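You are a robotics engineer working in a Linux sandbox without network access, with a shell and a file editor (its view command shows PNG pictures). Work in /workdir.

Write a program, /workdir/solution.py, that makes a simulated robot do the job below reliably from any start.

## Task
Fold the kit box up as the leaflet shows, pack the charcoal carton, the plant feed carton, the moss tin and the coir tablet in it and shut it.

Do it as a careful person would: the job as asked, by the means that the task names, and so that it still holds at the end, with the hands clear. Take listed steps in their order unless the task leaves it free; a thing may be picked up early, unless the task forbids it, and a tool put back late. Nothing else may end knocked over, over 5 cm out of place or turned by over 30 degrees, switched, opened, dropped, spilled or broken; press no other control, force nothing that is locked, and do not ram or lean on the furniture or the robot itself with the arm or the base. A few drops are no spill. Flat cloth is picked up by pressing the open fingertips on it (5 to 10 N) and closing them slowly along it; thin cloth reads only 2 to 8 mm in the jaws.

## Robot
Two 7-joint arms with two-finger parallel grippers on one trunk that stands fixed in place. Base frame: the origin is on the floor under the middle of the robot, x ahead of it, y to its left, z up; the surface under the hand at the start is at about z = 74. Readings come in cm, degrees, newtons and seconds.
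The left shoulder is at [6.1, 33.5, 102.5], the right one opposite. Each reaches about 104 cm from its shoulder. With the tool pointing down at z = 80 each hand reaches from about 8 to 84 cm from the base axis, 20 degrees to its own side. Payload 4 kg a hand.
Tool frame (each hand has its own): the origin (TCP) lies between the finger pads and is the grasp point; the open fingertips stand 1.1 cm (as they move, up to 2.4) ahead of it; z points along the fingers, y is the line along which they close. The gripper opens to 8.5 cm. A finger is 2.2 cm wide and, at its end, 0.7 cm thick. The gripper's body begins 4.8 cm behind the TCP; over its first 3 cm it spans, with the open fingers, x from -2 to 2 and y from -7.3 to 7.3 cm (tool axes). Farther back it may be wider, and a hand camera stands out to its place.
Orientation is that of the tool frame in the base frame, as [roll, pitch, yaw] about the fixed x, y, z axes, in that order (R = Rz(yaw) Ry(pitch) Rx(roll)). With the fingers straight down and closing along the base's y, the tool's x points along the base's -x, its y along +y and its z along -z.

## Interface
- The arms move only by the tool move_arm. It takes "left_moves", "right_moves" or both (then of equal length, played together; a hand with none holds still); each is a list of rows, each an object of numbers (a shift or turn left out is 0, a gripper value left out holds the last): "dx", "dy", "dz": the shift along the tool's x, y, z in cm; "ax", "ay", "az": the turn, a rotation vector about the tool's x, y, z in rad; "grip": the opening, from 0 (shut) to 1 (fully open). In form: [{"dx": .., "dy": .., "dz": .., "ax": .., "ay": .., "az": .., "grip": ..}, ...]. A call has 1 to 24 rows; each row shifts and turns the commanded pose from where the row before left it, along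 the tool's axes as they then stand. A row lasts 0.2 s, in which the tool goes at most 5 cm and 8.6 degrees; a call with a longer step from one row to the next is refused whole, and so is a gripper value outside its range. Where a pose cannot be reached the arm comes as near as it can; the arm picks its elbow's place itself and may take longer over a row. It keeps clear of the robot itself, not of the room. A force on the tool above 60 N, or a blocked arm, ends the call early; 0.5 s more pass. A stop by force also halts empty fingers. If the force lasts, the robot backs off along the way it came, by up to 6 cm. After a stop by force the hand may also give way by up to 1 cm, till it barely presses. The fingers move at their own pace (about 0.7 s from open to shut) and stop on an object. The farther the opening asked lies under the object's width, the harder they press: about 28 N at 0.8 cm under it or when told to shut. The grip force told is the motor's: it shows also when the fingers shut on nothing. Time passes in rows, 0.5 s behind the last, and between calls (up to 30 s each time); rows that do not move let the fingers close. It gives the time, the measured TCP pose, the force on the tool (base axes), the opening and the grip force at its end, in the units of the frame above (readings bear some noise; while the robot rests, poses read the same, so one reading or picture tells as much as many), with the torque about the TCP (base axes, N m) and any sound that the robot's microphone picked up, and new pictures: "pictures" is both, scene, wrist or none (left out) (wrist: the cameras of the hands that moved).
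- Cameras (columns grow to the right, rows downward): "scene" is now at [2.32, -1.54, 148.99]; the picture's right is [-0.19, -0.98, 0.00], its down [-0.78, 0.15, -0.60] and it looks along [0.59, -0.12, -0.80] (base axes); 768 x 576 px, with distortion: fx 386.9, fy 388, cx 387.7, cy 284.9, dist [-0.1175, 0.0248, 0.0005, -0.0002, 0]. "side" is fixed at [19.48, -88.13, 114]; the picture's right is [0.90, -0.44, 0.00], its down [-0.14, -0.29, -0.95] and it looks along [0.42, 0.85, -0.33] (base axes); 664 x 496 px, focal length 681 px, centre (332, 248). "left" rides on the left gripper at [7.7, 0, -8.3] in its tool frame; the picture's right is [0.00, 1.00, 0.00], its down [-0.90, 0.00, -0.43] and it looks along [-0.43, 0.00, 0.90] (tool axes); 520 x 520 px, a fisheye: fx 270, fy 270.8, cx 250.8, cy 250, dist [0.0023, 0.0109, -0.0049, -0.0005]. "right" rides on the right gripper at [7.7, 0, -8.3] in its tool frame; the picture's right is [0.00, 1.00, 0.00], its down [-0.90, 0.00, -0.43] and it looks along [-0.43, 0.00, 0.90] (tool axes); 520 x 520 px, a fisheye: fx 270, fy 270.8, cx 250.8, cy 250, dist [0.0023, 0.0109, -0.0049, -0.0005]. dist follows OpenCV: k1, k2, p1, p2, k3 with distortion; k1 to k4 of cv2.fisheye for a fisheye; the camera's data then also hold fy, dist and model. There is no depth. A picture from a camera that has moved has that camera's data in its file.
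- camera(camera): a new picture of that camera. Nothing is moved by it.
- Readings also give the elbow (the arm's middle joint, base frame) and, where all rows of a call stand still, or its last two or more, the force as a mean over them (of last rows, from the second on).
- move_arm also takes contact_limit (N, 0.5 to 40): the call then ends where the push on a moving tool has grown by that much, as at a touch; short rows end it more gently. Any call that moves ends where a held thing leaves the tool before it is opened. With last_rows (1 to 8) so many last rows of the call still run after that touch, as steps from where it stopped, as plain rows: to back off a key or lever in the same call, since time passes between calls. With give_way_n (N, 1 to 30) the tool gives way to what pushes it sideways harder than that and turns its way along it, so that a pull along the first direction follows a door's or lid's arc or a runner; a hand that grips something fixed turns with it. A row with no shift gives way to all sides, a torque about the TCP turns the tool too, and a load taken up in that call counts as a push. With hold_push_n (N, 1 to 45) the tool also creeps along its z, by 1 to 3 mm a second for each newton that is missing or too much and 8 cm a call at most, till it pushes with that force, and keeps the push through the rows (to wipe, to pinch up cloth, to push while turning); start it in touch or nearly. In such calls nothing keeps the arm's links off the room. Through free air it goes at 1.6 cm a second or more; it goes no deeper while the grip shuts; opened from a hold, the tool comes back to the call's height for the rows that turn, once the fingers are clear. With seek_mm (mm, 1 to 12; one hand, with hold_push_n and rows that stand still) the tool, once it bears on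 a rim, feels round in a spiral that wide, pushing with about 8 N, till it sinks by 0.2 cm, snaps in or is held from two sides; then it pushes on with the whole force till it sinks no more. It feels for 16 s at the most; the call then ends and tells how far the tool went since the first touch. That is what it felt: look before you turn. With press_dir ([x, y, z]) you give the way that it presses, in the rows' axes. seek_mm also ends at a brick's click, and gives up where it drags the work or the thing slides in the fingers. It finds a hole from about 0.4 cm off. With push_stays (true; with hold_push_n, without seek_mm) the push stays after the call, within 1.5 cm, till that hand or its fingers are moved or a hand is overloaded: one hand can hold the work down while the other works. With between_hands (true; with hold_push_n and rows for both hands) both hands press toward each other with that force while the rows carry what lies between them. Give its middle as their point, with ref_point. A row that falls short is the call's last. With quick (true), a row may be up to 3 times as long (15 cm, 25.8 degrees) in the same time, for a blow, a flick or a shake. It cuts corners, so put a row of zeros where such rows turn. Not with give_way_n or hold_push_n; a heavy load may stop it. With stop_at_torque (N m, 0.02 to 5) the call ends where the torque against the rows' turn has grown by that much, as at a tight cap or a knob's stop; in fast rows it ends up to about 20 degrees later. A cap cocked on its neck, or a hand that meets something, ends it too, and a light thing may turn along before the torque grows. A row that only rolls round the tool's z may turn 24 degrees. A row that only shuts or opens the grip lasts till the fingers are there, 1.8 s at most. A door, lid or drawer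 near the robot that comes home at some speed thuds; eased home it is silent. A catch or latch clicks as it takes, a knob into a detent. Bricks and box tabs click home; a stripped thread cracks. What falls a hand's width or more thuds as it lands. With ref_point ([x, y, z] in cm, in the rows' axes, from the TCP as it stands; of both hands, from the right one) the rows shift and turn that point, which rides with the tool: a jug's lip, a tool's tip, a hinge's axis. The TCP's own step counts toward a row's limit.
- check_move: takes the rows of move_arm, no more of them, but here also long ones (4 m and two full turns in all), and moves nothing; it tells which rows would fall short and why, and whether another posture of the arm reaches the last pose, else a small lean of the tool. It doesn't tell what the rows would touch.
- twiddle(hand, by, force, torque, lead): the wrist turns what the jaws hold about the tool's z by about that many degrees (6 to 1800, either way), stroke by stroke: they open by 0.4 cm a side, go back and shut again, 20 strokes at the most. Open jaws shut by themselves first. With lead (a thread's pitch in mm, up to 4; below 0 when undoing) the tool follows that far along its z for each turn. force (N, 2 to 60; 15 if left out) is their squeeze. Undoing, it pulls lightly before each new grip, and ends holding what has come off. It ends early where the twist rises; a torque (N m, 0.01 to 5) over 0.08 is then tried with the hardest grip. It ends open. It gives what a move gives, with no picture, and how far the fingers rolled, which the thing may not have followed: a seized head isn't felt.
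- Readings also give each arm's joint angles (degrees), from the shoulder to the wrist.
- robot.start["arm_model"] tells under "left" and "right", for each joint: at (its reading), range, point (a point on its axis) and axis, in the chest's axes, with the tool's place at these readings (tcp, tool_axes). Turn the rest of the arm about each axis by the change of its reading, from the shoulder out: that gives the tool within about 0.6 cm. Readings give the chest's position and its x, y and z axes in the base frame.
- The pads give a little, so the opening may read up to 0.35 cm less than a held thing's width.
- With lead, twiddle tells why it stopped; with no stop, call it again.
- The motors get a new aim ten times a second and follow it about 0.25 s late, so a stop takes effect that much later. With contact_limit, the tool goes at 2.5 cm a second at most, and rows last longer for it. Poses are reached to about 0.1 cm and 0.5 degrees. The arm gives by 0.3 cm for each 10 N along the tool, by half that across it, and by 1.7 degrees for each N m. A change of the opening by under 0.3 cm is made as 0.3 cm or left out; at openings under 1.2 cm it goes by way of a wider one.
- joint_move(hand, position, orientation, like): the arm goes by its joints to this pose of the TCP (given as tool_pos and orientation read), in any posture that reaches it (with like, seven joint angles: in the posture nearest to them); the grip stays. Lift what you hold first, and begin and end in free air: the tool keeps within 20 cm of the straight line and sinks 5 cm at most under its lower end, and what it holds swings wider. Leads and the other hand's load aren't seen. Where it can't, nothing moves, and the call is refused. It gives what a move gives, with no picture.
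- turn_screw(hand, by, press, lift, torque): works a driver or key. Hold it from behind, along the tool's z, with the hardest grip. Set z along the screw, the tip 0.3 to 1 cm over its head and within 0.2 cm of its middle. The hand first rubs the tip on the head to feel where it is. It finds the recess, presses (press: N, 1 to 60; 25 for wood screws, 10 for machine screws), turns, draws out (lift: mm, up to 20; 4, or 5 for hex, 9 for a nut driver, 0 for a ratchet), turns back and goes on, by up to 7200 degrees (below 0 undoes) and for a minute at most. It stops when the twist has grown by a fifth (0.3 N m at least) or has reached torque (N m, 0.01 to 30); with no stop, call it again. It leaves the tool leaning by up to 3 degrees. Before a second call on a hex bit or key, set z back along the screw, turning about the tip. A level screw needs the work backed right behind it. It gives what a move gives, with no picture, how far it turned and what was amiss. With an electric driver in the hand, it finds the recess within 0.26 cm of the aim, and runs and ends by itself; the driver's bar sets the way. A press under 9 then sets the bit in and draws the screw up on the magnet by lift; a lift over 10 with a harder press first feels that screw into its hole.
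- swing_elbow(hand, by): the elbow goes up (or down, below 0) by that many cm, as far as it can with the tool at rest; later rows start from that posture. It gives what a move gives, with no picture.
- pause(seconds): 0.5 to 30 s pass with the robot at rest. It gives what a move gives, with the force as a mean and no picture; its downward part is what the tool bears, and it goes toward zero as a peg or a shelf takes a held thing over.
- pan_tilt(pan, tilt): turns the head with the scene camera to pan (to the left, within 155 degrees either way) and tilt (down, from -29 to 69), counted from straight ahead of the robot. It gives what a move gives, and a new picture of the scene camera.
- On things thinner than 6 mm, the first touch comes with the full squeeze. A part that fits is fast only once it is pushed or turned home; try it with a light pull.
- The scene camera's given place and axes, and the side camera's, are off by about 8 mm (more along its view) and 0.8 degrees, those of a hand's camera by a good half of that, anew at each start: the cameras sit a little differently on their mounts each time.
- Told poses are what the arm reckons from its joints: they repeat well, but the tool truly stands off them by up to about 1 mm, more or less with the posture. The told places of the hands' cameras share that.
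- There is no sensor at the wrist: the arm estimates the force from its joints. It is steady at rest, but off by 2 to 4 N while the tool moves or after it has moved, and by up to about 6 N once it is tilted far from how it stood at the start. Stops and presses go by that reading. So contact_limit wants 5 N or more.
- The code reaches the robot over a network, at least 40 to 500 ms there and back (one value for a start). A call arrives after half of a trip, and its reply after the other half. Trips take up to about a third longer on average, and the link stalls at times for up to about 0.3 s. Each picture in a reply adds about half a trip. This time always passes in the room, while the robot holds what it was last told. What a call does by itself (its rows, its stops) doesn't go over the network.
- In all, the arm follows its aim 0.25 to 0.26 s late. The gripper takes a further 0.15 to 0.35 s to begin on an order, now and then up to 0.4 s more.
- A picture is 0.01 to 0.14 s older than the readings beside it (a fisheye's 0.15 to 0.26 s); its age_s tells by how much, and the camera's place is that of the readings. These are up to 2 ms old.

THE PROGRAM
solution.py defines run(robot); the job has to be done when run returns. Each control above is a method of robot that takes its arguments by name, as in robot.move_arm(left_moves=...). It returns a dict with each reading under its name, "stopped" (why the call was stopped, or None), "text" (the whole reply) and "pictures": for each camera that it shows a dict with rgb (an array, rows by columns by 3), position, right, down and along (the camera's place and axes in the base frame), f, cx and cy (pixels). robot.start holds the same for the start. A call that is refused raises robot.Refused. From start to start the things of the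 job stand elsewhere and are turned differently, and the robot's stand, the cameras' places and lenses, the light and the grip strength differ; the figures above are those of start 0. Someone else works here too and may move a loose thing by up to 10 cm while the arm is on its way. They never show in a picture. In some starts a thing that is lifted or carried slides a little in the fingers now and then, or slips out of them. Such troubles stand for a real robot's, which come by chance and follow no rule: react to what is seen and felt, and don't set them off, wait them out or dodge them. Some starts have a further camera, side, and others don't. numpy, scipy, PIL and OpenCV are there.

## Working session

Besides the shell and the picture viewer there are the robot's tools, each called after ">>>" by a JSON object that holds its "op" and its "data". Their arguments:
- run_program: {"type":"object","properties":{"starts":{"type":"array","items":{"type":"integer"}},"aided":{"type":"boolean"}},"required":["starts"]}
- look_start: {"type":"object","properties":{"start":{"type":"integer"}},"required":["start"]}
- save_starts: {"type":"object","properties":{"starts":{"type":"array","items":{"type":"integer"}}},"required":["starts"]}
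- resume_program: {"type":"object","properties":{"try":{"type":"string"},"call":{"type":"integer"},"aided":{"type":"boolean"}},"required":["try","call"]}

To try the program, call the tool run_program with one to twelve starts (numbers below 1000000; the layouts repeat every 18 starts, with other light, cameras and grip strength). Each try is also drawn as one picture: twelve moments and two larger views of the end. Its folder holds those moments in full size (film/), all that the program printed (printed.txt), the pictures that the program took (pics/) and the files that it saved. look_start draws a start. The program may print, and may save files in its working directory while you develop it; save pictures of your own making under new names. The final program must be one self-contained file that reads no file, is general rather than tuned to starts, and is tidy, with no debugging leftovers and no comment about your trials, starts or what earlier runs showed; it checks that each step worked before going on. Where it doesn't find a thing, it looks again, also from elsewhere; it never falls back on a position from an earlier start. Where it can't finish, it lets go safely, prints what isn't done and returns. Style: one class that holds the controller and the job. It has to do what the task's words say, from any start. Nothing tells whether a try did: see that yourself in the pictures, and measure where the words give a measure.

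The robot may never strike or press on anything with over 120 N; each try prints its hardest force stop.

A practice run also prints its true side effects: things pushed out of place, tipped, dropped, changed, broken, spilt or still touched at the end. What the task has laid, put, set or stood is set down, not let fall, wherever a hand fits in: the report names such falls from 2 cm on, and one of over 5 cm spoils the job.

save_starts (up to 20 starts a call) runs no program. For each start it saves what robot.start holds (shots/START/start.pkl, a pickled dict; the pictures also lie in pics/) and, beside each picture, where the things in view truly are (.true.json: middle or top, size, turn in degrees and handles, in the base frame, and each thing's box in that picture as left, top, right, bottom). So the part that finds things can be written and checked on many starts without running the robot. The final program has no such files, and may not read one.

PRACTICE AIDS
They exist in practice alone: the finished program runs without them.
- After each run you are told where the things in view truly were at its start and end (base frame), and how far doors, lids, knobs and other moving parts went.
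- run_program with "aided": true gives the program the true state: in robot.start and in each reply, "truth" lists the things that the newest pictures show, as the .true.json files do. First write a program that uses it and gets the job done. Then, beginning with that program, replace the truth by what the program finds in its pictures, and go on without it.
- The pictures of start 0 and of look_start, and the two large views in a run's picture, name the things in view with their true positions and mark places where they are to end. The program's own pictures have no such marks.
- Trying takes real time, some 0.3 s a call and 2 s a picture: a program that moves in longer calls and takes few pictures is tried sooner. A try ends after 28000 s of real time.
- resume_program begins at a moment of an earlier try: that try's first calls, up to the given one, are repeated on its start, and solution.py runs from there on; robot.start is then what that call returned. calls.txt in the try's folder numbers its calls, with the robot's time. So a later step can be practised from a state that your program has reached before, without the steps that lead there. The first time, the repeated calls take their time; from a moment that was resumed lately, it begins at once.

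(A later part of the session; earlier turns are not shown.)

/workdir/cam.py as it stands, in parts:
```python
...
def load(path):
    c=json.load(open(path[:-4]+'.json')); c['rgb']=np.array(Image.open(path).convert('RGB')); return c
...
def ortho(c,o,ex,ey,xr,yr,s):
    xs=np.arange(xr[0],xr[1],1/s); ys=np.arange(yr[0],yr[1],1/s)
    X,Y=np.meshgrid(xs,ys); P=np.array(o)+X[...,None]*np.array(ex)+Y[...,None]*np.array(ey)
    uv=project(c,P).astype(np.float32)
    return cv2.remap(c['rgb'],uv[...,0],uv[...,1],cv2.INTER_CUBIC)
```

```bash
cd /workdir && ls && cat base.py && cat e1.py && cat cam.py && cat mk.sh lg
```

```text
base.py
cam.py
e1.py
lg
mk.sh
pics
runs
shots
solution.py
start0
tmp
import numpy as np
from scipy.spatial.transform import Rotation as Rot
LOG=open('log.txt','w')
def say(*a): print(*a,file=LOG,flush=True)
UP=np.array([0,0,1.])
def unit(v):
    v=np.asarray(v,float); return v/np.linalg.norm(v)
def tip_ahead(w):
    return 1.1+np.sqrt(5.75**2-(3.7-(8.54-w)/2)**2)-4.4
def frame(x,z=(0,0,-1)):
    z=unit(z); x=np.asarray(x,float); x=unit(x-z*(x@z))
    return np.column_stack([x,np.cross(z,x),z])
def rot(axis,deg):
    return Rot.from_rotvec(unit(axis)*np.radians(deg)).as_matrix()
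def split(R,h):
    z=R[:,2]; ax=np.cross(-UP,z); n=np.linalg.norm(ax)
    t=ax/n*np.arctan2(n,-z[2]) if n>1e-9 else np.zeros(3)
    x=Rot.from_rotvec(-t).apply(R[:,0]); lo=140 if h=='left' else -135
    return np.array([*np.degrees(t[:2]),(np.degrees(np.arctan2(x[1],x[0]))-lo)%360+lo])
def join(v):
    return Rot.from_rotvec(np.radians([v[0],v[1],0])).as_matrix()@rot(UP,v[2])@np.diag([1.,-1,-1])
class Dev:
    def __init__(s,robot):
        s.robot=robot; s.r=robot.start; s.cmd={}; s.grip={}; s.T={}
        for h in ('left','right'):
            s.sync(h); s.grip[h]=min(1,s.r[h+'_grip_width']/8.5)
        s.note()
    def note(s):
        for t in s.r.get('truth') or []: s.T[t['name']]=t
    def meas(s,h):
        return np.array(s.r[h+'_tool_pos']),Rot.from_euler('xyz',s.r[h+'_orientation'],degrees=True).as_matrix()
    def sync(s,h): s.cmd[h]=s.meas(h)
    def setbox(s):
        T=s.T; b=T['kit box']; a=np.radians(b['yaw']); s.o=np.array(b['centre'][:2]+[74.0]); s.B=rot(UP,b['yaw'])
    def W(s,p): return s.o+s.B@np.asarray(p,float)
    def L(s,p): return s.B.T@(np.asarray(p,float)-s.o)
    def at(s,p,R,w=0,pt=(0,0,0)):
        R=s.B@R
        return s.W(p)-R@(np.array([0,0,tip_ahead(w)])+pt),R
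    def low(s,p,R,w=0):
        h=abs(R[2,0])*1.1+abs(R[2,1])*(w/2+0.7)
        return s.at(np.array(p,float)+[0,0,h],R,w)
    def move(s,left=None,right=None,gl=None,gr=None,step=4.5,turn=8,tag='',pictures='none',**kw):
        way={h:(w if isinstance(w,list) else [w]) for h,w in (('left',left),('right',right)) if w is not None}
        for h,g in (('left',gl),('right',gr)):
            if g is not None:
                s.grip[h]=min(1,g/8.5); way.setdefault(h,[s.cmd[h]])
        n=max(len(w) for w in way.values())
        rows={h:[] for h in way}
        for i in range(n):
            goal={h:w[min(i,len(w)-1)] for h,w in way.items()}
            A={h:split(s.cmd[h][1],h) for h in way}; Z={h:split(goal[h][1],h) for h in way}
            k=int(max(max(np.linalg.norm(goal[h][0]-s.cmd[h][0])/step,np.linalg.norm(Z[h]-A[h])/turn) for h in way))+1
            for h in way:
                p,R=s.cmd[h]; d=(goal[h][0]-p)/k
                for j in range(k):
                    Q=join(A[h]+(Z[h]-A[h])*(j+1)/k); a=Rot.from_matrix(R.T@Q).as_rotvec()
                    e=R.T@d; rows[h].append(dict(dx=e[0],dy=e[1],dz=e[2],ax=a[0],ay=a[1],az=a[2],grip=s.grip[h])); R=Q
                s.cmd[h]=goal[h]
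        N=len(rows[h])
        for i in range(0,N,24):
            s.r=s.robot.move_arm(**{h+'_moves':rows[h][i:i+24] for h in way},pictures=pictures if i+24>=N else 'none',**kw)
            if s.r['stopped'] or 'out of reach' in s.r['text']: break
        s.note(); s.log(tag,way,pictures!='none')
        if 'out of reach' in s.r['text']:
            say(s.r['left_joint angles'],s.r['right_joint angles']); raise RuntimeError('reach')
        if s.r['stopped']:
            for h in way: s.sync(h)
        return s.r['stopped']
    def log(s,tag,hands,ang=False):
        r=s.r; t=f"{r['time']:.0f}s {tag}:"
        for h in ('left','right'):
            p,R=s.meas(h); w=r[h+'_grip_width']; f=s.B.T@np.array(r[h+'_ft_force'])
            if h in hands:
                e=np.linalg.norm(p-s.cmd[h][0]); ea=np.degrees(Rot.from_matrix(R.T@s.cmd[h][1]).magnitude())
                t+=f" {h[0].upper()} {np.round(s.L(p+R[:,2]*tip_ahead(w)),2).tolist()} w{w:.1f} e{e:.2f}/{ea:.0f}"
            t+=f" F{h[0]}{np.round(f).astype(int).tolist()}"
        if r['stopped']: t+=' STOP '+str(r['stopped'])[:400]
        for l in r['text'].split('\n'):
            k=l.split(':')[0]
            if k not in s.robot.start['text'] and 'joints allow' not in k and 'mean force' not in k and 'still pressing' not in k and l!=r['stopped']: t+=' | '+l[:200]
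        say(t)
        if ang: s.angles()
    def angles(s):
        tr=s.r.get('truth') or []
        short=lambda n:''.join(w[0] for w in n.split()[2:]).upper() if n!='kit box lid' else 'LID'
        say('      ',' '.join(f"{short(t['name'])}={t['now']:.0f}" for t in sorted(tr,key=lambda t:t['name']) if 'now' in t),*[f"box {np.round(s.L(t['centre']),1).tolist()} y{t['yaw']} t{t['tilt']}" for t in tr if t['name']=='kit box'])
    def hold(s,h,n=30,rows=6):
        p,R=s.cmd[h]; a=np.array([6.1,33.5 if h=='left' else -33.5,0])-p; a[2]=0
        s.move(**{h:[s.cmd[h]]*rows},hold_push_n=n,push_stays=True,press_dir=(R.T@unit(0.35*unit(a)-UP)).tolist(),tag='hold')
        s.sync(h)
    def go(s,h,way,w=None,**kw):
        if w is not None: kw['g'+h[0]]=w
        return s.move(**{h:way},**kw)
    def tip(s,h):
        p,R=s.meas(h); return s.L(p+R[:,2]*tip_ahead(s.r[h+'_grip_width']))
    def F(s,h): return s.B.T@np.array(s.r[h+'_ft_force'])
    def pad(s,R,w,side):
        return np.array([0,np.sign(R[:,1]@side)*w/2,0])
    def point(s,h,pt):
        p,R=s.meas(h); return s.L(p+R@(np.array([0,0,tip_ahead(s.r[h+'_grip_width'])])+pt))
    def edger(s,hinge,out,R0,w=5):
        hinge=np.array([*hinge,0.]); out=np.array([*out,0.])
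        R=rot(np.cross(UP,out),5)@R0; pt=s.pad(R,w,out)
        f=lambda r,z: s.at(hinge+out*r+z*UP,R,w,pt)
        def m(h):
            p=s.point(h,pt)-hinge; return p@out,p[2]
        return f,m,out
    def crack(s,h,f,m,out,L,top=34,N=15):
        s.go(h,[f(L+1,8),f(L+1,1)],w=5,tag='pre'); s.sync(h)
        z=-0.25
        s.go(h,[f(L+0.7,z)]*2,tag='low')
        if m(h)[1]<-0.12:
            z+=0.02-m(h)[1]; s.go(h,[f(L+0.7,z)]*2,tag='low')
        pre=0.8
        for k in range(3):
            s.go(h,[f(L-pre,z)]*3,step=0.6,tag='edge')
            n=s.F(h)@out
            if n>N-2: break
            pre+=min(0.6,(N-n)/13)
        s.go(h,[f((L-pre)*np.cos(a),z+(L-pre*0.7)*np.sin(a)) for a in np.radians(np.linspace(4,top+4,10))],tag='crack',pictures='scene')
        r,z=m(h)
        s.go(h,[f(r+0.5,z),f(L+1.3,z),f(L+1.3,0.3)],tag='off',pictures='scene')
    def swing(s,h,f,m,L,a0):
        z0=L*np.sin(np.radians(a0))
        way=[f(L*np.cos(a)-0.4,0.3+max(0,L*np.sin(a)-z0-0.2)) for a in np.radians(np.arange(a0,61,7.5))]
        s.go(h,way+[f(1,3.6),f(0,3.8)],tag='swing')
    def over(s,h,f,m,a0,a1,rho=3.7,wait=0):
        def arc(a):
            a=np.radians(a); return rho*np.cos(a)+0.135*np.sin(a),0.14+rho*np.sin(a)-0.135*np.cos(a)
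        s.go(h,[f(*arc(a)) for a in np.linspace(a0,a1,int((a1-a0)/10)+2)],tag='over')
        r,z=m(h); now=np.degrees(np.arctan2(z-0.14,r))%360+np.degrees(0.135/rho)
        s.go(h,[f(*arc(2*a1-now))]*2,tag=f'over {a1} {now:.0f}',pictures='scene')
        if wait: s.robot.pause(seconds=wait)
        s.go(h,[f(*arc(a)) for a in np.linspace(a1,45,int((a1-45)/12)+2)],tag='back',pictures='scene')
def run(robot):
    d=Dev(robot); d.setbox()
    H=rot([1,0,0],30)@frame([-1,0,0])
    P0=frame([0,1,0]); w=5
    d.move(left=d.low([8,10,20],P0),gl=w,gr=0,tag='pre');d.move(left=d.low([12,4,10],P0))
    d.move(right=[d.low([0,-4,8],H),d.low([0,-4,0.3],H)],tag='pre')
    d.hold('right',35)
    for sg in (1,-1):
        f,m,out=d.edger((8.14*sg,4),(sg,0),P0)
        d.crack('left',f,m,out,5.16)
        d.swing('left',f,m,5.16,12)
        for a,wait in ((120,0),(120,25),(145,0),(170,0)) if sg>0 else ((155,0),(155,0),(165,0)):
            d.over('left',f,m,60,a,wait=wait)
        d.go('left',f(3,8))
        d.go('left',d.at([0,12,10],P0,w),tag='up')
    robot.pause(seconds=20)
    d.go('left',d.at([-8,12,12],P0),tag='later',pictures='both')
import numpy as np, json, cv2
from PIL import Image
def load(path):
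    c=json.load(open(path[:-4]+'.json')); c['rgb']=np.array(Image.open(path).convert('RGB')); return c
def project(c,P):
    P=np.asarray(P,float); d=P-np.array(c['position'])
    x=d@np.array(c['right']); y=d@np.array(c['down']); z=d@np.array(c['along'])
    m=c.get('model'); fy=c.get('fy',c['f'])
    if m=='fisheye':
        r=np.hypot(x,y)+1e-9; t=np.arctan2(r,z); k=c['dist']
        s=t*(1+k[0]*t**2+k[1]*t**4+k[2]*t**6+k[3]*t**8)/r
        u,v=x*s,y*s
    else:
        u,v=x/z,y/z
        if m=='radial':
            k1,k2,p1,p2,k3=c['dist']; r2=u*u+v*v; s=1+k1*r2+k2*r2**2+k3*r2**3
            u,v=u*s+2*p1*u*v+p2*(r2+2*u*u),v*s+p1*(r2+2*v*v)+2*p2*u*v
    return np.stack([c['f']*u+c['cx'],fy*v+c['cy']],-1)
def ray(c,uv):
    uv=np.asarray(uv,float); u=(uv[...,0]-c['cx'])/c['f']; v=(uv[...,1]-c['cy'])/c.get('fy',c['f'])
    m=c.get('model')
    if m=='fisheye':
        rd=np.hypot(u,v)+1e-12; t=rd.copy(); k=c['dist']
        for _ in range(10): t=rd/(1+k[0]*t**2+k[1]*t**4+k[2]*t**6+k[3]*t**8)
        x,y,z=np.sin(t)*u/rd,np.sin(t)*v/rd,np.cos(t)
    else:
        x,y=u,v
        if m=='radial':
            k1,k2,p1,p2,k3=c['dist']
            for _ in range(20):
                r2=x*x+y*y; s=1+k1*r2+k2*r2**2+k3*r2**3
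                x,y=(u-2*p1*x*y-p2*(r2+2*x*x))/s,(v-p1*(r2+2*y*y)-2*p2*x*y)/s
        z=np.ones_like(x)
    return x[...,None]*np.array(c['right'])+y[...,None]*np.array(c['down'])+z[...,None]*np.array(c['along'])
def onplane(c,uv,z):
    d=ray(c,uv); p=np.array(c['position']); return p+d*((z-p[2])/d[...,2])[...,None]
def ortho(c,o,ex,ey,xr,yr,s):
    xs=np.arange(xr[0],xr[1],1/s); ys=np.arange(yr[0],yr[1],1/s)
    X,Y=np.meshgrid(xs,ys); P=np.array(o)+X[...,None]*np.array(ex)+Y[...,None]*np.array(ey)
    uv=project(c,P).astype(np.float32)
    return cv2.remap(c['rgb'],uv[...,0],uv[...,1],cv2.INTER_CUBIC)
#!/bin/bash
cat base.py $1 > solution.py
#!/bin/bash
d=$(ls -d runs/*/ | sort | tail -1); f=$(find $d -name log.txt); cat $f | sed -E "s/ [A-Z]+=-?0\b//g"
```

View /workdir/start0/pics/000_scene.png

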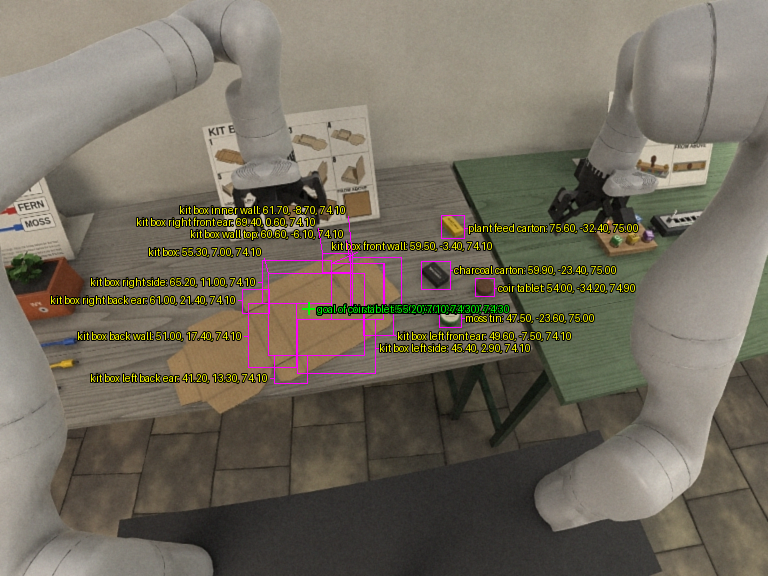

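```bash
cd /workdir && ls runs tmp runs/*013*/ runs/*013*/* | head -100; ./lg | cut -c1-220 | head -80
```

```text
runs/013_start13/calls.txt
runs/013_start13/film.png
runs/013_start13/log.txt
runs/013_start13/printed.txt
runs/013_start13/solution.py

runs:
002_start13
003_start13
004_start13
005_start13
006_start13
007_start13
008_start13
009_start13
010_start13
011_start13
012_start13
013_start13

runs/013_start13/:
calls.txt
film
film.png
log.txt
pics
printed.txt
solution.py

runs/013_start13/film:
00_0s.png
01_18s.png
02_27s.png
03_36s.png
04_68s.png
05_75s.png
06_90s.png
07_100s.png
08_109s.png
09_120s.png
10_127s.png
11_153s.png

runs/013_start13/pics:
000_left.json
000_left.png
000_right.json
000_right.png
000_scene.json
000_scene.png
000_side.json
000_side.png
014_scene.json
014_scene.png
015_scene.json
015_scene.png
019_scene.json
019_scene.png
020_scene.json
020_scene.png
022_scene.json
022_scene.png
025_scene.json
025_scene.png
027_scene.json
027_scene.png
028_scene.json
028_scene.png
030_scene.json
030_scene.png
031_scene.json
031_scene.png
042_scene.json
042_scene.png
043_scene.json
043_scene.png
047_scene.json
047_scene.png
048_scene.json
048_scene.png
050_scene.json
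050_scene.png
051_scene.json
051_scene.png
053_scene.json
053_scene.png
054_scene.json
054_scene.png
059_left.json
059_left.png
059_scene.json
059_scene.png

tmp:
a.png
scenes0.png
scenes1.png
tab.py
8s pre: L [8.05, 9.97, 20.46] w5.0 e0.16/0 Fl[-1, 0, 0] R [-1.55, -34.44, 25.65] w0.0 e0.01/0 Fr[-1, 0, -1]
10s : L [11.97, 3.88, 10.47] w5.0 e0.20/0 Fl[-1, 1, 0] Fr[-1, 0, 0]
13s pre: Fl[0, 0, 1] R [-0.04, -3.9, 0.65] w0.0 e0.10/0 Fr[0, -1, -1]
15s hold: Fl[0, 1, 0] R [-0.03, -4.07, 0.32] w0.0 e0.40/2 Fr[-1, -3, 34]
17s pre: L [11.8, 3.89, 1.35] w5.0 e0.17/0 Fl[0, 0, 1] Fr[0, -2, 36]
18s low: L [11.56, 4.1, 0.21] w5.0 e0.26/0 Fl[-1, 0, 4] Fr[0, -2, 36]
20s edge: L [10.58, 4.11, 0.19] w5.2 e0.58/1 Fl[10, 0, 1] Fr[0, -2, 37]
22s edge: L [10.42, 4.16, 0.29] w5.2 e0.84/1 Fl[13, 0, 1] Fr[-1, -2, 36]
23s edge: L [10.32, 4.24, 0.34] w5.2 e0.95/1 Fl[14, 1, 1] Fr[-3, -2, 37]
26s crack: L [9.39, 4.29, 2.94] w5.2 e0.86/2 Fl[11, 2, 1] Fr[-3, -3, 37]
       RS=34 box [-0.3, 0.1, 0.1] y-2.0 t0
28s off: L [12.17, 4.05, 0.61] w5.0 e0.12/0 Fl[-1, -1, 1] Fr[-3, -3, 36]
       RS=12 box [-0.3, 0.1, 0.1] y-2.0 t0
30s swing: L [5.89, 4.07, 4.26] w5.1 e0.33/1 Fl[5, -1, 1] Fr[-3, -3, 37]
33s over: L [4.13, 4.08, 3.89] w5.1 e0.32/1 Fl[4, -1, 3] Fr[-3, -3, 37]
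34s over 120 115: L [3.89, 4.06, 3.78] w5.1 e0.37/1 Fl[3, 1, 4] Fr[-3, -3, 37]
       RS=113 box [-0.3, 0.1, 0.1] y-2.0 t0
36s back: L [8.37, 4.13, 2.91] w5.0 e0.14/0 Fl[0, -1, 1] Fr[-3, -3, 37]
       RS=59 box [-0.3, 0.1, 0.1] y-2.0 t0
39s over: L [4.11, 4.09, 3.84] w5.1 e0.28/1 Fl[2, -1, 3] Fr[-3, -3, 36]
40s over 120 116: L [3.87, 4.06, 3.71] w5.1 e0.28/1 Fl[3, -1, 4] Fr[-3, -3, 37]
       RS=114 box [-0.3, 0.1, 0.1] y-2.0 t0
68s back: L [8.35, 4.09, 2.84] w5.0 e0.11/0 Fl[-1, 0, 1] Fr[-3, -3, 36]
       RS=67 box [-0.3, 0.1, 0.1] y-2.0 t0
71s over: L [2.84, 4.07, 2.85] w5.1 e0.29/1 Fl[1, 0, 4] Fr[-3, -3, 36]
72s over 145 140: L [2.77, 4.06, 2.76] w5.1 e0.48/1 Fl[2, -1, 6] Fr[-3, -3, 36]
       RBE=-2 RFE=-2 RS=136 box [-0.3, 0.1, 0.1] y-2.0 t0
75s back: L [8.41, 4.06, 2.91] w5.0 e0.09/0 Fl[-1, -1, 2] Fr[-3, -3, 37]
       RBE=-1 RFE=-1 RS=75 box [-0.3, 0.1, 0.1] y-2.0 t0
79s over: L [2.74, 4.03, 2.29] w5.2 e1.29/2 Fl[5, -1, 16] Fr[-3, -2, 36]
81s over 170 147: L [3.31, 4.03, 1.09] w5.5 e1.79/3 Fl[14, 0, 18] Fr[-3, -2, 36]
       RBE=-50 RFE=-50 RS=154 box [-0.3, 0.1, 0.1] y-2.0 t0
84s back: L [8.41, 4.04, 2.95] w5.0 e0.08/0 Fl[0, -1, 1] Fr[-3, -3, 37]
       RBE=-33 RFE=-33 RS=86 box [-0.3, 0.1, 0.1] y-2.0 t0
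86s : L [8.61, 4.1, 8.23] w5.0 e0.12/0 Fl[0, -1, 0] Fr[-3, -3, 37]
88s up: L [0.07, 12.07, 9.93] w5.0 e0.12/0 Fl[0, -1, 2] Fr[-3, -3, 37]
90s pre: L [-11.81, 4.13, 1.09] w5.0 e0.19/0 Fl[-1, -1, 1] Fr[-3, -2, 36]
91s low: L [-11.48, 3.98, 0.01] w5.0 e0.05/0 Fl[-2, 1, 3] Fr[-3, -3, 37]
93s low: L [-11.5, 3.94, 0.24] w5.0 e0.07/0 Fl[-2, 0, 0] Fr[-3, -2, 36]
95s edge: L [-10.17, 3.92, 0.47] w5.1 e0.31/0 Fl[-4, 0, 5] Fr[-3, -2, 36]
96s edge: L [-9.61, 3.91, 0.46] w5.1 e0.32/0 Fl[-4, 0, 5] Fr[-3, -2, 36]
98s edge: L [-8.91, 3.93, 0.49] w5.1 e0.29/0 Fl[-3, -1, 6] Fr[-3, -2, 36]
100s crack: L [-7.62, 3.95, 2.36] w5.0 e0.11/0 Fl[0, -1, 1] Fr[-3, -2, 36]
       RBE=-33 RFE=-33 RS=86 box [-0.3, 0.1, 0.1] y-2.0 t0
102s off: L [-12.15, 3.98, 0.62] w5.0 e0.10/0 Fl[-1, 0, 1] Fr[-3, -2, 36]
       RFE=-33 RS=86 box [-0.3, 0.1, 0.1] y-2.0 t0
105s swing: L [-5.68, 4.0, 4.17] w5.0 e0.15/0 Fl[-1, 0, 1] Fr[-3, -2, 36]
108s over: L [-2.34, 3.94, 2.17] w5.0 e0.13/0 Fl[0, -1, 0] Fr[-3, -3, 36]
109s over 155 153: L [-2.31, 3.93, 2.12] w5.0 e0.17/0 Fl[0, 0, 0] Fr[-3, -2, 36]
       RBE=-33 RFE=-33 RS=86 box [-0.3, 0.1, 0.1] y-2.0 t0
112s back: L [-8.42, 3.99, 2.97] w5.0 e0.10/0 Fl[0, 1, 1] Fr[-3, -2, 36]
       RFE=-33 RS=86 box [-0.3, 0.1, 0.1] y-2.0 t0
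115s over: L [-2.34, 3.94, 2.12] w5.0 e0.09/0 Fl[-2, -1, 1] Fr[-3, -2, 36]
116s over 155 154: L [-2.32, 3.93, 2.07] w5.0 e0.10/0 Fl[-2, -1, 1] Fr[-3, -2, 36]
       RBE=-33 RFE=-33 RS=86 box [-0.3, 0.1, 0.1] y-2.0 t0
120s back: L [-8.35, 4.0, 2.97] w5.0 e0.08/0 Fl[0, 0, 1] Fr[-3, -2, 36]
       RFE=-33 RS=86 box [-0.3, 0.1, 0.1] y-2.0 t0
123s over: L [-2.09, 3.98, 1.55] w5.0 e0.10/0 Fl[0, -1, 1] Fr[-3, -2, 36]
124s over 165 164: L [-2.09, 3.91, 1.48] w5.0 e0.14/0 Fl[0, -1, 1] Fr[-3, -2, 36]
       RBE=-33 RFE=-33 RS=86 box [-0.3, 0.1, 0.1] y-2.0 t0
128s back: L [-8.33, 4.01, 2.98] w5.0 e0.10/0 Fl[1, 0, 1] Fr[-3, -2, 36]
       RFE=-33 RS=86 box [-0.3, 0.1, 0.1] y-2.0 t0
129s : L [-8.7, 3.99, 8.33] w5.0 e0.12/0 Fl[0, 1, 2] Fr[-2, -2, 36]
130s up: L [-0.02, 12.04, 10.11] w5.0 e0.11/0 Fl[-2, -1, 1] Fr[-3, -2, 36]
152s later: L [-8.07, 11.99, 12.37] w5.0 e0.11/1 Fl[0, -1, 1] Fr[-2, -3, 37]
       RFE=-33 RS=86 box [-0.3, 0.1, 0.1] y-2.0 t0
```

```bash
cd /workdir && ls pics start0/* ; cat tmp/tab.py; python3 tmp/tab.py | head -40
```

```text
pics:

start0/pics:
000_left.json
000_left.png
000_right.json
000_right.png
000_scene.json
000_scene.png
000_side.json
000_side.png
import json,pickle,glob
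for i in range(18):
    T={}
    for f in glob.glob(f'shots/{i}/pics/*.true.json'):
        for t in json.load(open(f))['things']: T[t['name']]=t
    s=pickle.load(open(f'shots/{i}/start.pkl','rb'))
    b=T['kit box']
    print(i,'box',b['centre'],b['size'],b['yaw'],'in',T.get('kit box inside',{}).get('size'),'L',s['left_tool_pos'],'R',s['right_tool_pos'],s['head pan, tilt'],s['chest position'],len(T))
    print('    ',' | '.join(f"{n[:4]} {T[n]['centre']} {T[n]['size']} {T[n]['yaw']}" for n in ['charcoal carton','plant feed carton','moss tin','coir tablet'] if n in T))
0 box [55.3, 7.0, 74.1] [16.3, 17.3, 0.3] 22.0 in [13.6, 13.6] L [53.81, 7.28, 103.79] R [48.19, -46.76, 99.16] [-11.0, 52.8] [-0.0, 0.0, 102.47] 16
     char [59.9, -23.4, 75.0] [6.0, 4.0, 2.0] 27.0 | plan [75.6, -32.4, 75.0] [6.6, 3.0, 2.0] -162.0 | moss [47.5, -23.6, 75.0] [4.9, 4.9, 2.0] -102.0 | coir [54.0, -34.2, 74.9] [4.4, 4.4, 1.9] -148.0
1 box [46.3, 15.3, 74.1] [16.3, 17.3, 0.3] 35.0 in [13.6, 13.6] L [51.53, 17.34, 99.91] R [48.56, -24.64, 103.15] [-2.9, 57.0] [-0.01, -0.01, 102.46] 16
     char [67.4, -10.9, 75.0] [6.0, 4.0, 2.0] -102.0 | plan [41.7, -9.6, 75.0] [6.6, 3.0, 2.0] -171.0 | moss [55.4, -9.4, 75.0] [4.9, 4.9, 2.0] -172.0 | coir [57.0, -18.6, 74.9] [4.4, 4.4, 1.9] -7.0
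2 box [55.2, 28.4, 74.1] [16.3, 17.3, 0.3] -7.0 in [13.6, 13.6] L [53.97, 41.3, 99.21] R [53.15, -11.37, 97.78] [24.0, 60.5] [0.01, -0.0, 102.48] 16
     char [43.1, -11.0, 75.0] [6.0, 4.0, 2.0] -93.0 | plan [76.6, -5.6, 75.0] [6.6, 3.0, 2.0] 37.0 | moss [47.8, -1.7, 75.0] [4.9, 4.9, 2.0] -15.0 | coir [57.8, 2.1, 74.9] [4.4, 4.4, 1.9] 116.0
3 box [55.6, 9.9, 74.1] [16.3, 17.3, 0.3] 23.0 in [13.6, 13.6] L [44.57, 11.29, 104.86] R [49.04, -23.55, 100.14] [-1.5, 50.2] [-0.01, 0.01, 102.46] 16
     char [62.9, -17.8, 75.0] [6.0, 4.0, 2.0] 38.0 | plan [87.6, -9.9, 75.0] [6.6, 3.0, 2.0] 43.0 | moss [44.7, -14.8, 75.0] [4.9, 4.9, 2.0] 146.0 | coir [53.7, -11.7, 74.9] [4.4, 4.4, 1.9] -13.0
4 box [57.5, 10.0, 74.1] [16.3, 17.3, 0.3] 17.0 in [13.6, 13.6] L [52.43, 14.15, 97.45] R [49.85, -21.68, 99.88] [5.2, 51.7] [-0.01, -0.02, 102.47] 16
     char [66.3, -16.1, 75.0] [6.0, 4.0, 2.0] 176.0 | plan [81.5, -8.0, 75.0] [6.6, 3.0, 2.0] 154.0 | moss [51.6, -18.7, 75.0] [4.9, 4.9, 2.0] 3.0 | coir [89.8, -9.5, 74.9] [4.4, 4.4, 1.9] 18.0
5 box [58.6, 12.8, 74.1] [16.3, 17.3, 0.3] 30.0 in [13.6, 13.6] L [51.34, 17.89, 99.11] R [47.99, -25.58, 102.05] [-3.5, 53.1] [-0.01, -0.01, 102.48] 16
     char [75.4, -6.6, 75.0] [6.0, 4.0, 2.0] -40.0 | plan [61.0, -21.3, 75.0] [6.6, 3.0, 2.0] -71.0 | moss [49.6, -18.2, 75.0] [4.9, 4.9, 2.0] 15.0 | coir [83.0, -26.6, 74.9] [4.4, 4.4, 1.9] 110.0
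6 box [48.1, 13.2, 74.1] [16.3, 17.3, 0.3] 13.0 in [13.6, 13.6] L [51.43, 17.35, 101.84] R [48.82, -23.9, 106.13] [10.7, 58.0] [0.01, 0.01, 102.46] 16
     char [66.8, -3.6, 75.0] [6.0, 4.0, 2.0] 119.0 | plan [63.9, -16.7, 75.0] [6.6, 3.0, 2.0] -60.0 | moss [42.4, -16.8, 75.0] [4.9, 4.9, 2.0] -54.0 | coir [80.4, -14.5, 74.9] [4.4, 4.4, 1.9] -86.0
7 box [55.5, 25.0, 74.1] [16.3, 17.3, 0.3] 0.0 in [13.6, 13.6] L [50.06, 21.21, 103.84] R [50.01, -21.22, 103.45] [6.8, 55.0] [0.01, 0.0, 102.5] 16
     char [44.6, -13.7, 75.0] [6.0, 4.0, 2.0] -70.0 | plan [56.6, -2.4, 75.0] [6.6, 3.0, 2.0] 177.0 | moss [45.8, -1.8, 75.0] [4.9, 4.9, 2.0] 27.0 | coir [65.0, -5.0, 74.9] [4.4, 4.4, 1.9] 113.0
8 box [57.3, 3.0, 74.1] [16.3, 17.3, 0.3] -24.0 in [13.6, 13.6] L [52.61, 13.7, 99.41] R [48.4, -24.74, 103.83] [-5.9, 52.0] [0.0, 0.0, 102.49] 16
     char [66.0, -18.9, 75.0] [6.0, 4.0, 2.0] -90.0 | plan [74.2, -13.3, 75.0] [6.6, 3.0, 2.0] -171.0 | moss [73.0, -24.6, 75.0] [4.9, 4.9, 2.0] -87.0 | coir [78.1, 0.6, 74.9] [4.4, 4.4, 1.9] 73.0
9 box [48.0, 14.9, 74.1] [16.3, 17.3, 0.3] 0.0 in [13.6, 13.6] L [47.74, 25.85, 104.41] R [43.34, -15.41, 106.65] [3.9, 55.9] [0.0, 0.01, 102.49] 16
     char [57.2, -17.0, 75.0] [6.0, 4.0, 2.0] 52.0 | plan [67.8, -2.1, 75.0] [6.6, 3.0, 2.0] 29.0 | moss [39.6, -15.4, 75.0] [4.9, 4.9, 2.0] -25.0 | coir [53.9, -8.9, 74.9] [4.4, 4.4, 1.9] -6.0
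10 box [60.4, 10.7, 74.1] [16.3, 17.3, 0.3] -6.0 in [13.6, 13.6] L [52.56, 13.72, 102.84] R [49.39, -22.75, 98.49] [-7.2, 50.6] [0.0, -0.0, 102.5] 16
     char [60.4, -23.7, 75.0] [6.0, 4.0, 2.0] 156.0 | plan [80.3, -8.0, 75.0] [6.6, 3.0, 2.0] 67.0 | moss [53.4, -14.7, 75.0] [4.9, 4.9, 2.0] -36.0 | coir [71.2, -17.0, 74.9] [4.4, 4.4, 1.9] 14.0
11 box [50.9, 7.3, 74.1] [16.3, 17.3, 0.3] -28.0 in [13.6, 13.6] L [37.32, 4.69, 105.6] R [47.88, -40.51, 102.9] [-1.5, 55.3] [0.0, 0.0, 102.47] 16
     char [47.6, -20.0, 75.0] [6.0, 4.0, 2.0] -13.0 | plan [62.6, -26.7, 75.0] [6.6, 3.0, 2.0] -90.0 | moss [49.8, -27.7, 75.0] [4.9, 4.9, 2.0] 14.0 | coir [66.6, -15.8, 74.9] [4.4, 4.4, 1.9] 121.0
12 box [65.1, 9.0, 74.1] [16.3, 17.3, 0.3] 26.0 in [13.6, 13.6] L [45.25, 8.05, 102.88] R [52.55, -35.66, 99.15] [-15.5, 49.2] [-0.0, 0.0, 102.47] 16
     char [55.9, -33.6, 75.0] [6.0, 4.0, 2.0] -17.0 | plan [70.1, -23.4, 75.0] [6.6, 3.0, 2.0] -102.0 | moss [52.9, -25.3, 75.0] [4.9, 4.9, 2.0] -100.0 | coir [76.2, -14.3, 74.9] [4.4, 4.4, 1.9] 162.0
13 box [54.5, 15.7, 74.1] [16.3, 17.3, 0.3] -3.0 in [13.6, 13.6] L [48.79, 23.94, 100.64] R [51.15, -18.61, 102.08] [0.0, 52.3] [0.01, -0.01, 102.5] 16
     char [72.1, -4.1, 75.0] [6.0, 4.0, 2.0] 16.0 | plan [67.1, -15.9, 75.0] [6.6, 3.0, 2.0] -9.0 | moss [56.2, -18.7, 75.0] [4.9, 4.9, 2.0] 169.0 | coir [52.1, -10.2, 74.9] [4.4, 4.4, 1.9] -31.0
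14 box [63.3, 7.8, 74.1] [16.3, 17.3, 0.3] -1.0 in [13.6, 13.6] L [52.88, 12.54, 98.07] R [46.4, -28.22, 108.14] [-19.9, 44.8] [0.01, -0.01, 102.48] 16
     char [62.1, -23.7, 75.0] [6.0, 4.0, 2.0] -157.0 | plan [45.8, -29.0, 75.0] [6.6, 3.0, 2.0] -140.0 | moss [40.9, -16.2, 75.0] [4.9, 4.9, 2.0] -166.0 | coir [70.8, -20.8, 74.9] [4.4, 4.4, 1.9] 39.0
15 box [50.7, 19.9, 74.1] [16.3, 17.3, 0.3] 41.0 in [13.6, 13.6] L [50.77, 19.32, 101.88] R [42.31, -18.16, 108.0] [9.6, 57.1] [0.0, 0.0, 102.51] 16
     char [65.9, -18.5, 75.0] [6.0, 4.0, 2.0] -12.0 | plan [64.8, -2.3, 75.0] [6.6, 3.0, 2.0] 97.0 | moss [51.9, -6.1, 75.0] [4.9, 4.9, 2.0] 68.0 | coir [43.9, -12.7, 74.9] [4.4, 4.4, 1.9] 28.0
16 box [55.4, 25.1, 74.1] [16.3, 17.3, 0.3] 39.0 in [13.6, 13.6] L [49.55, 22.27, 101.93] R [50.66, -19.6, 101.97] [16.6, 55.1] [0.0, -0.0, 102.47] 16
     char [64.8, -8.3, 75.0] [6.0, 4.0, 2.0] 76.0 | plan [62.1, -1.1, 75.0] [6.6, 3.0, 2.0] 170.0 | moss [49.9, -12.1, 75.0] [4.9, 4.9, 2.0] -48.0 | coir [44.2, 7.4, 74.9] [4.4, 4.4, 1.9] -162.0
17 box [49.1, 15.1, 74.1] [16.3, 17.3, 0.3] 8.0 in [13.6, 13.6] L [49.56, 22.29, 99.52] R [51.72, -16.66, 98.73] [9.6, 53.9] [0.0, -0.01, 102.48] 16
     char [59.8, -13.7, 75.0] [6.0, 4.0, 2.0] 36.0 | plan [77.6, -6.1, 75.0] [6.6, 3.0, 2.0] 6.0 | moss [49.4, -11.2, 75.0] [4.9, 4.9, 2.0] 169.0 | coir [69.0, -2.2, 74.9] [4.4, 4.4, 1.9] 23.0
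```

View /workdir/runs/013_start13/film.png

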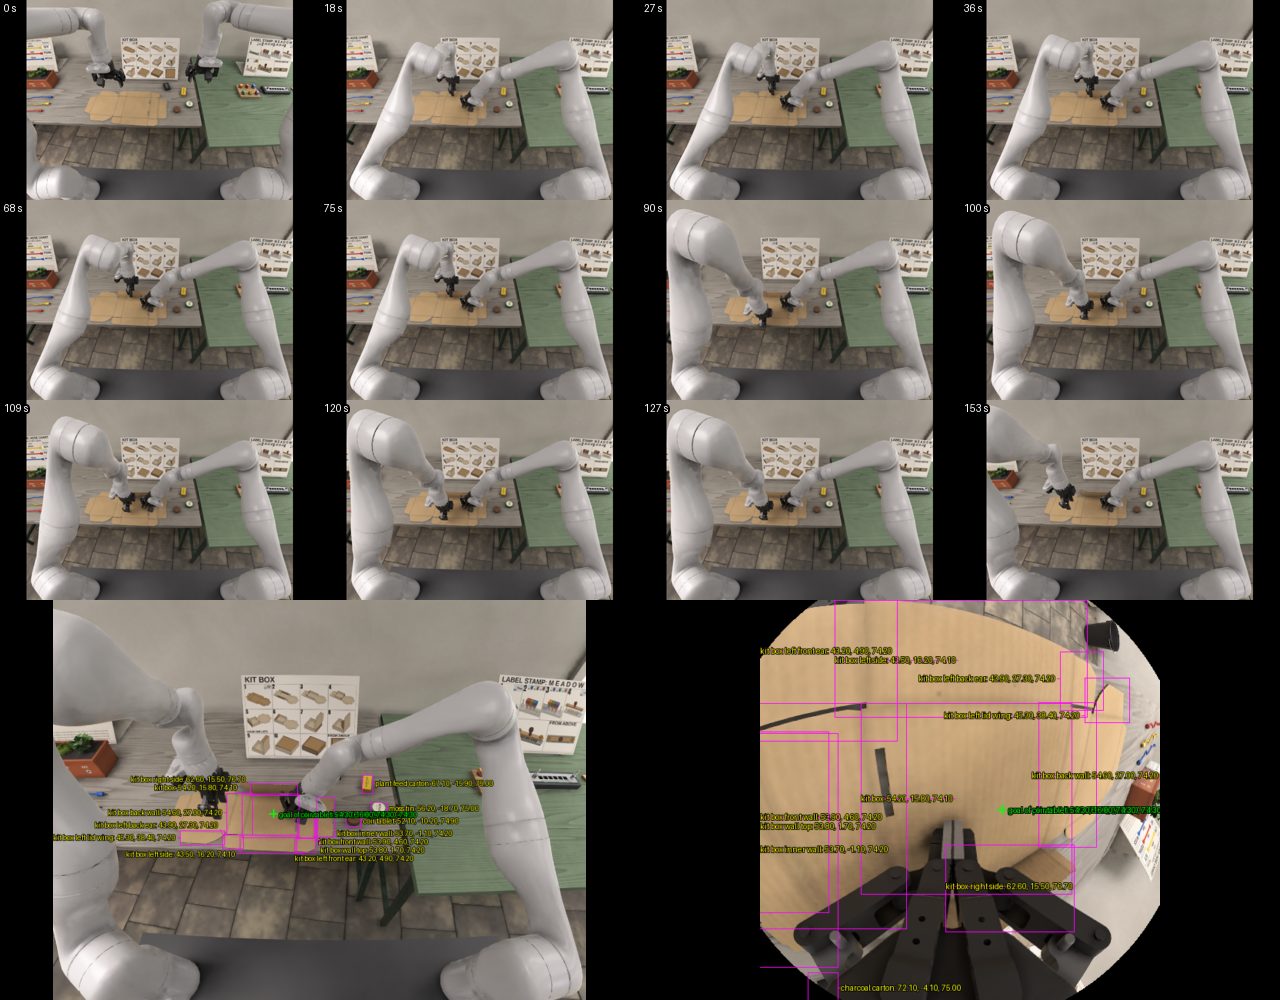

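```bash
cd /workdir && cat > tmp/orth.py <<'E'
import sys; sys.path.insert(0,'.')
from cam import *
ims=[]
for i in range(18):
    c=load(f'shots/{i}/pics/000_scene.png')
    im=ortho(c,(100,65,74),(0,-1,0),(-1,0,0),(0,105),(0,80),3).copy()
    for x in (30,40,50,60,70,80,90): cv2.line(im,(0,(100-x)*3),(8,(100-x)*3),(255,0,0),1); cv2.putText(im,str(x),(9,(100-x)*3+3),0,0.3,(255,0,0))
    cv2.line(im,(195,230),(195,240),(255,0,0),1)
    cv2.putText(im,str(i),(280,20),0,0.6,(255,255,0),2)
    ims.append(im)
ims+= [ims[0]*0]*2
Image.fromarray(np.vstack([np.hstack(ims[k*5:k*5+5]) for k in range(4)])).save('tmp/a.png')
E
python3 tmp/orth.py
```

```text
(no output)
```

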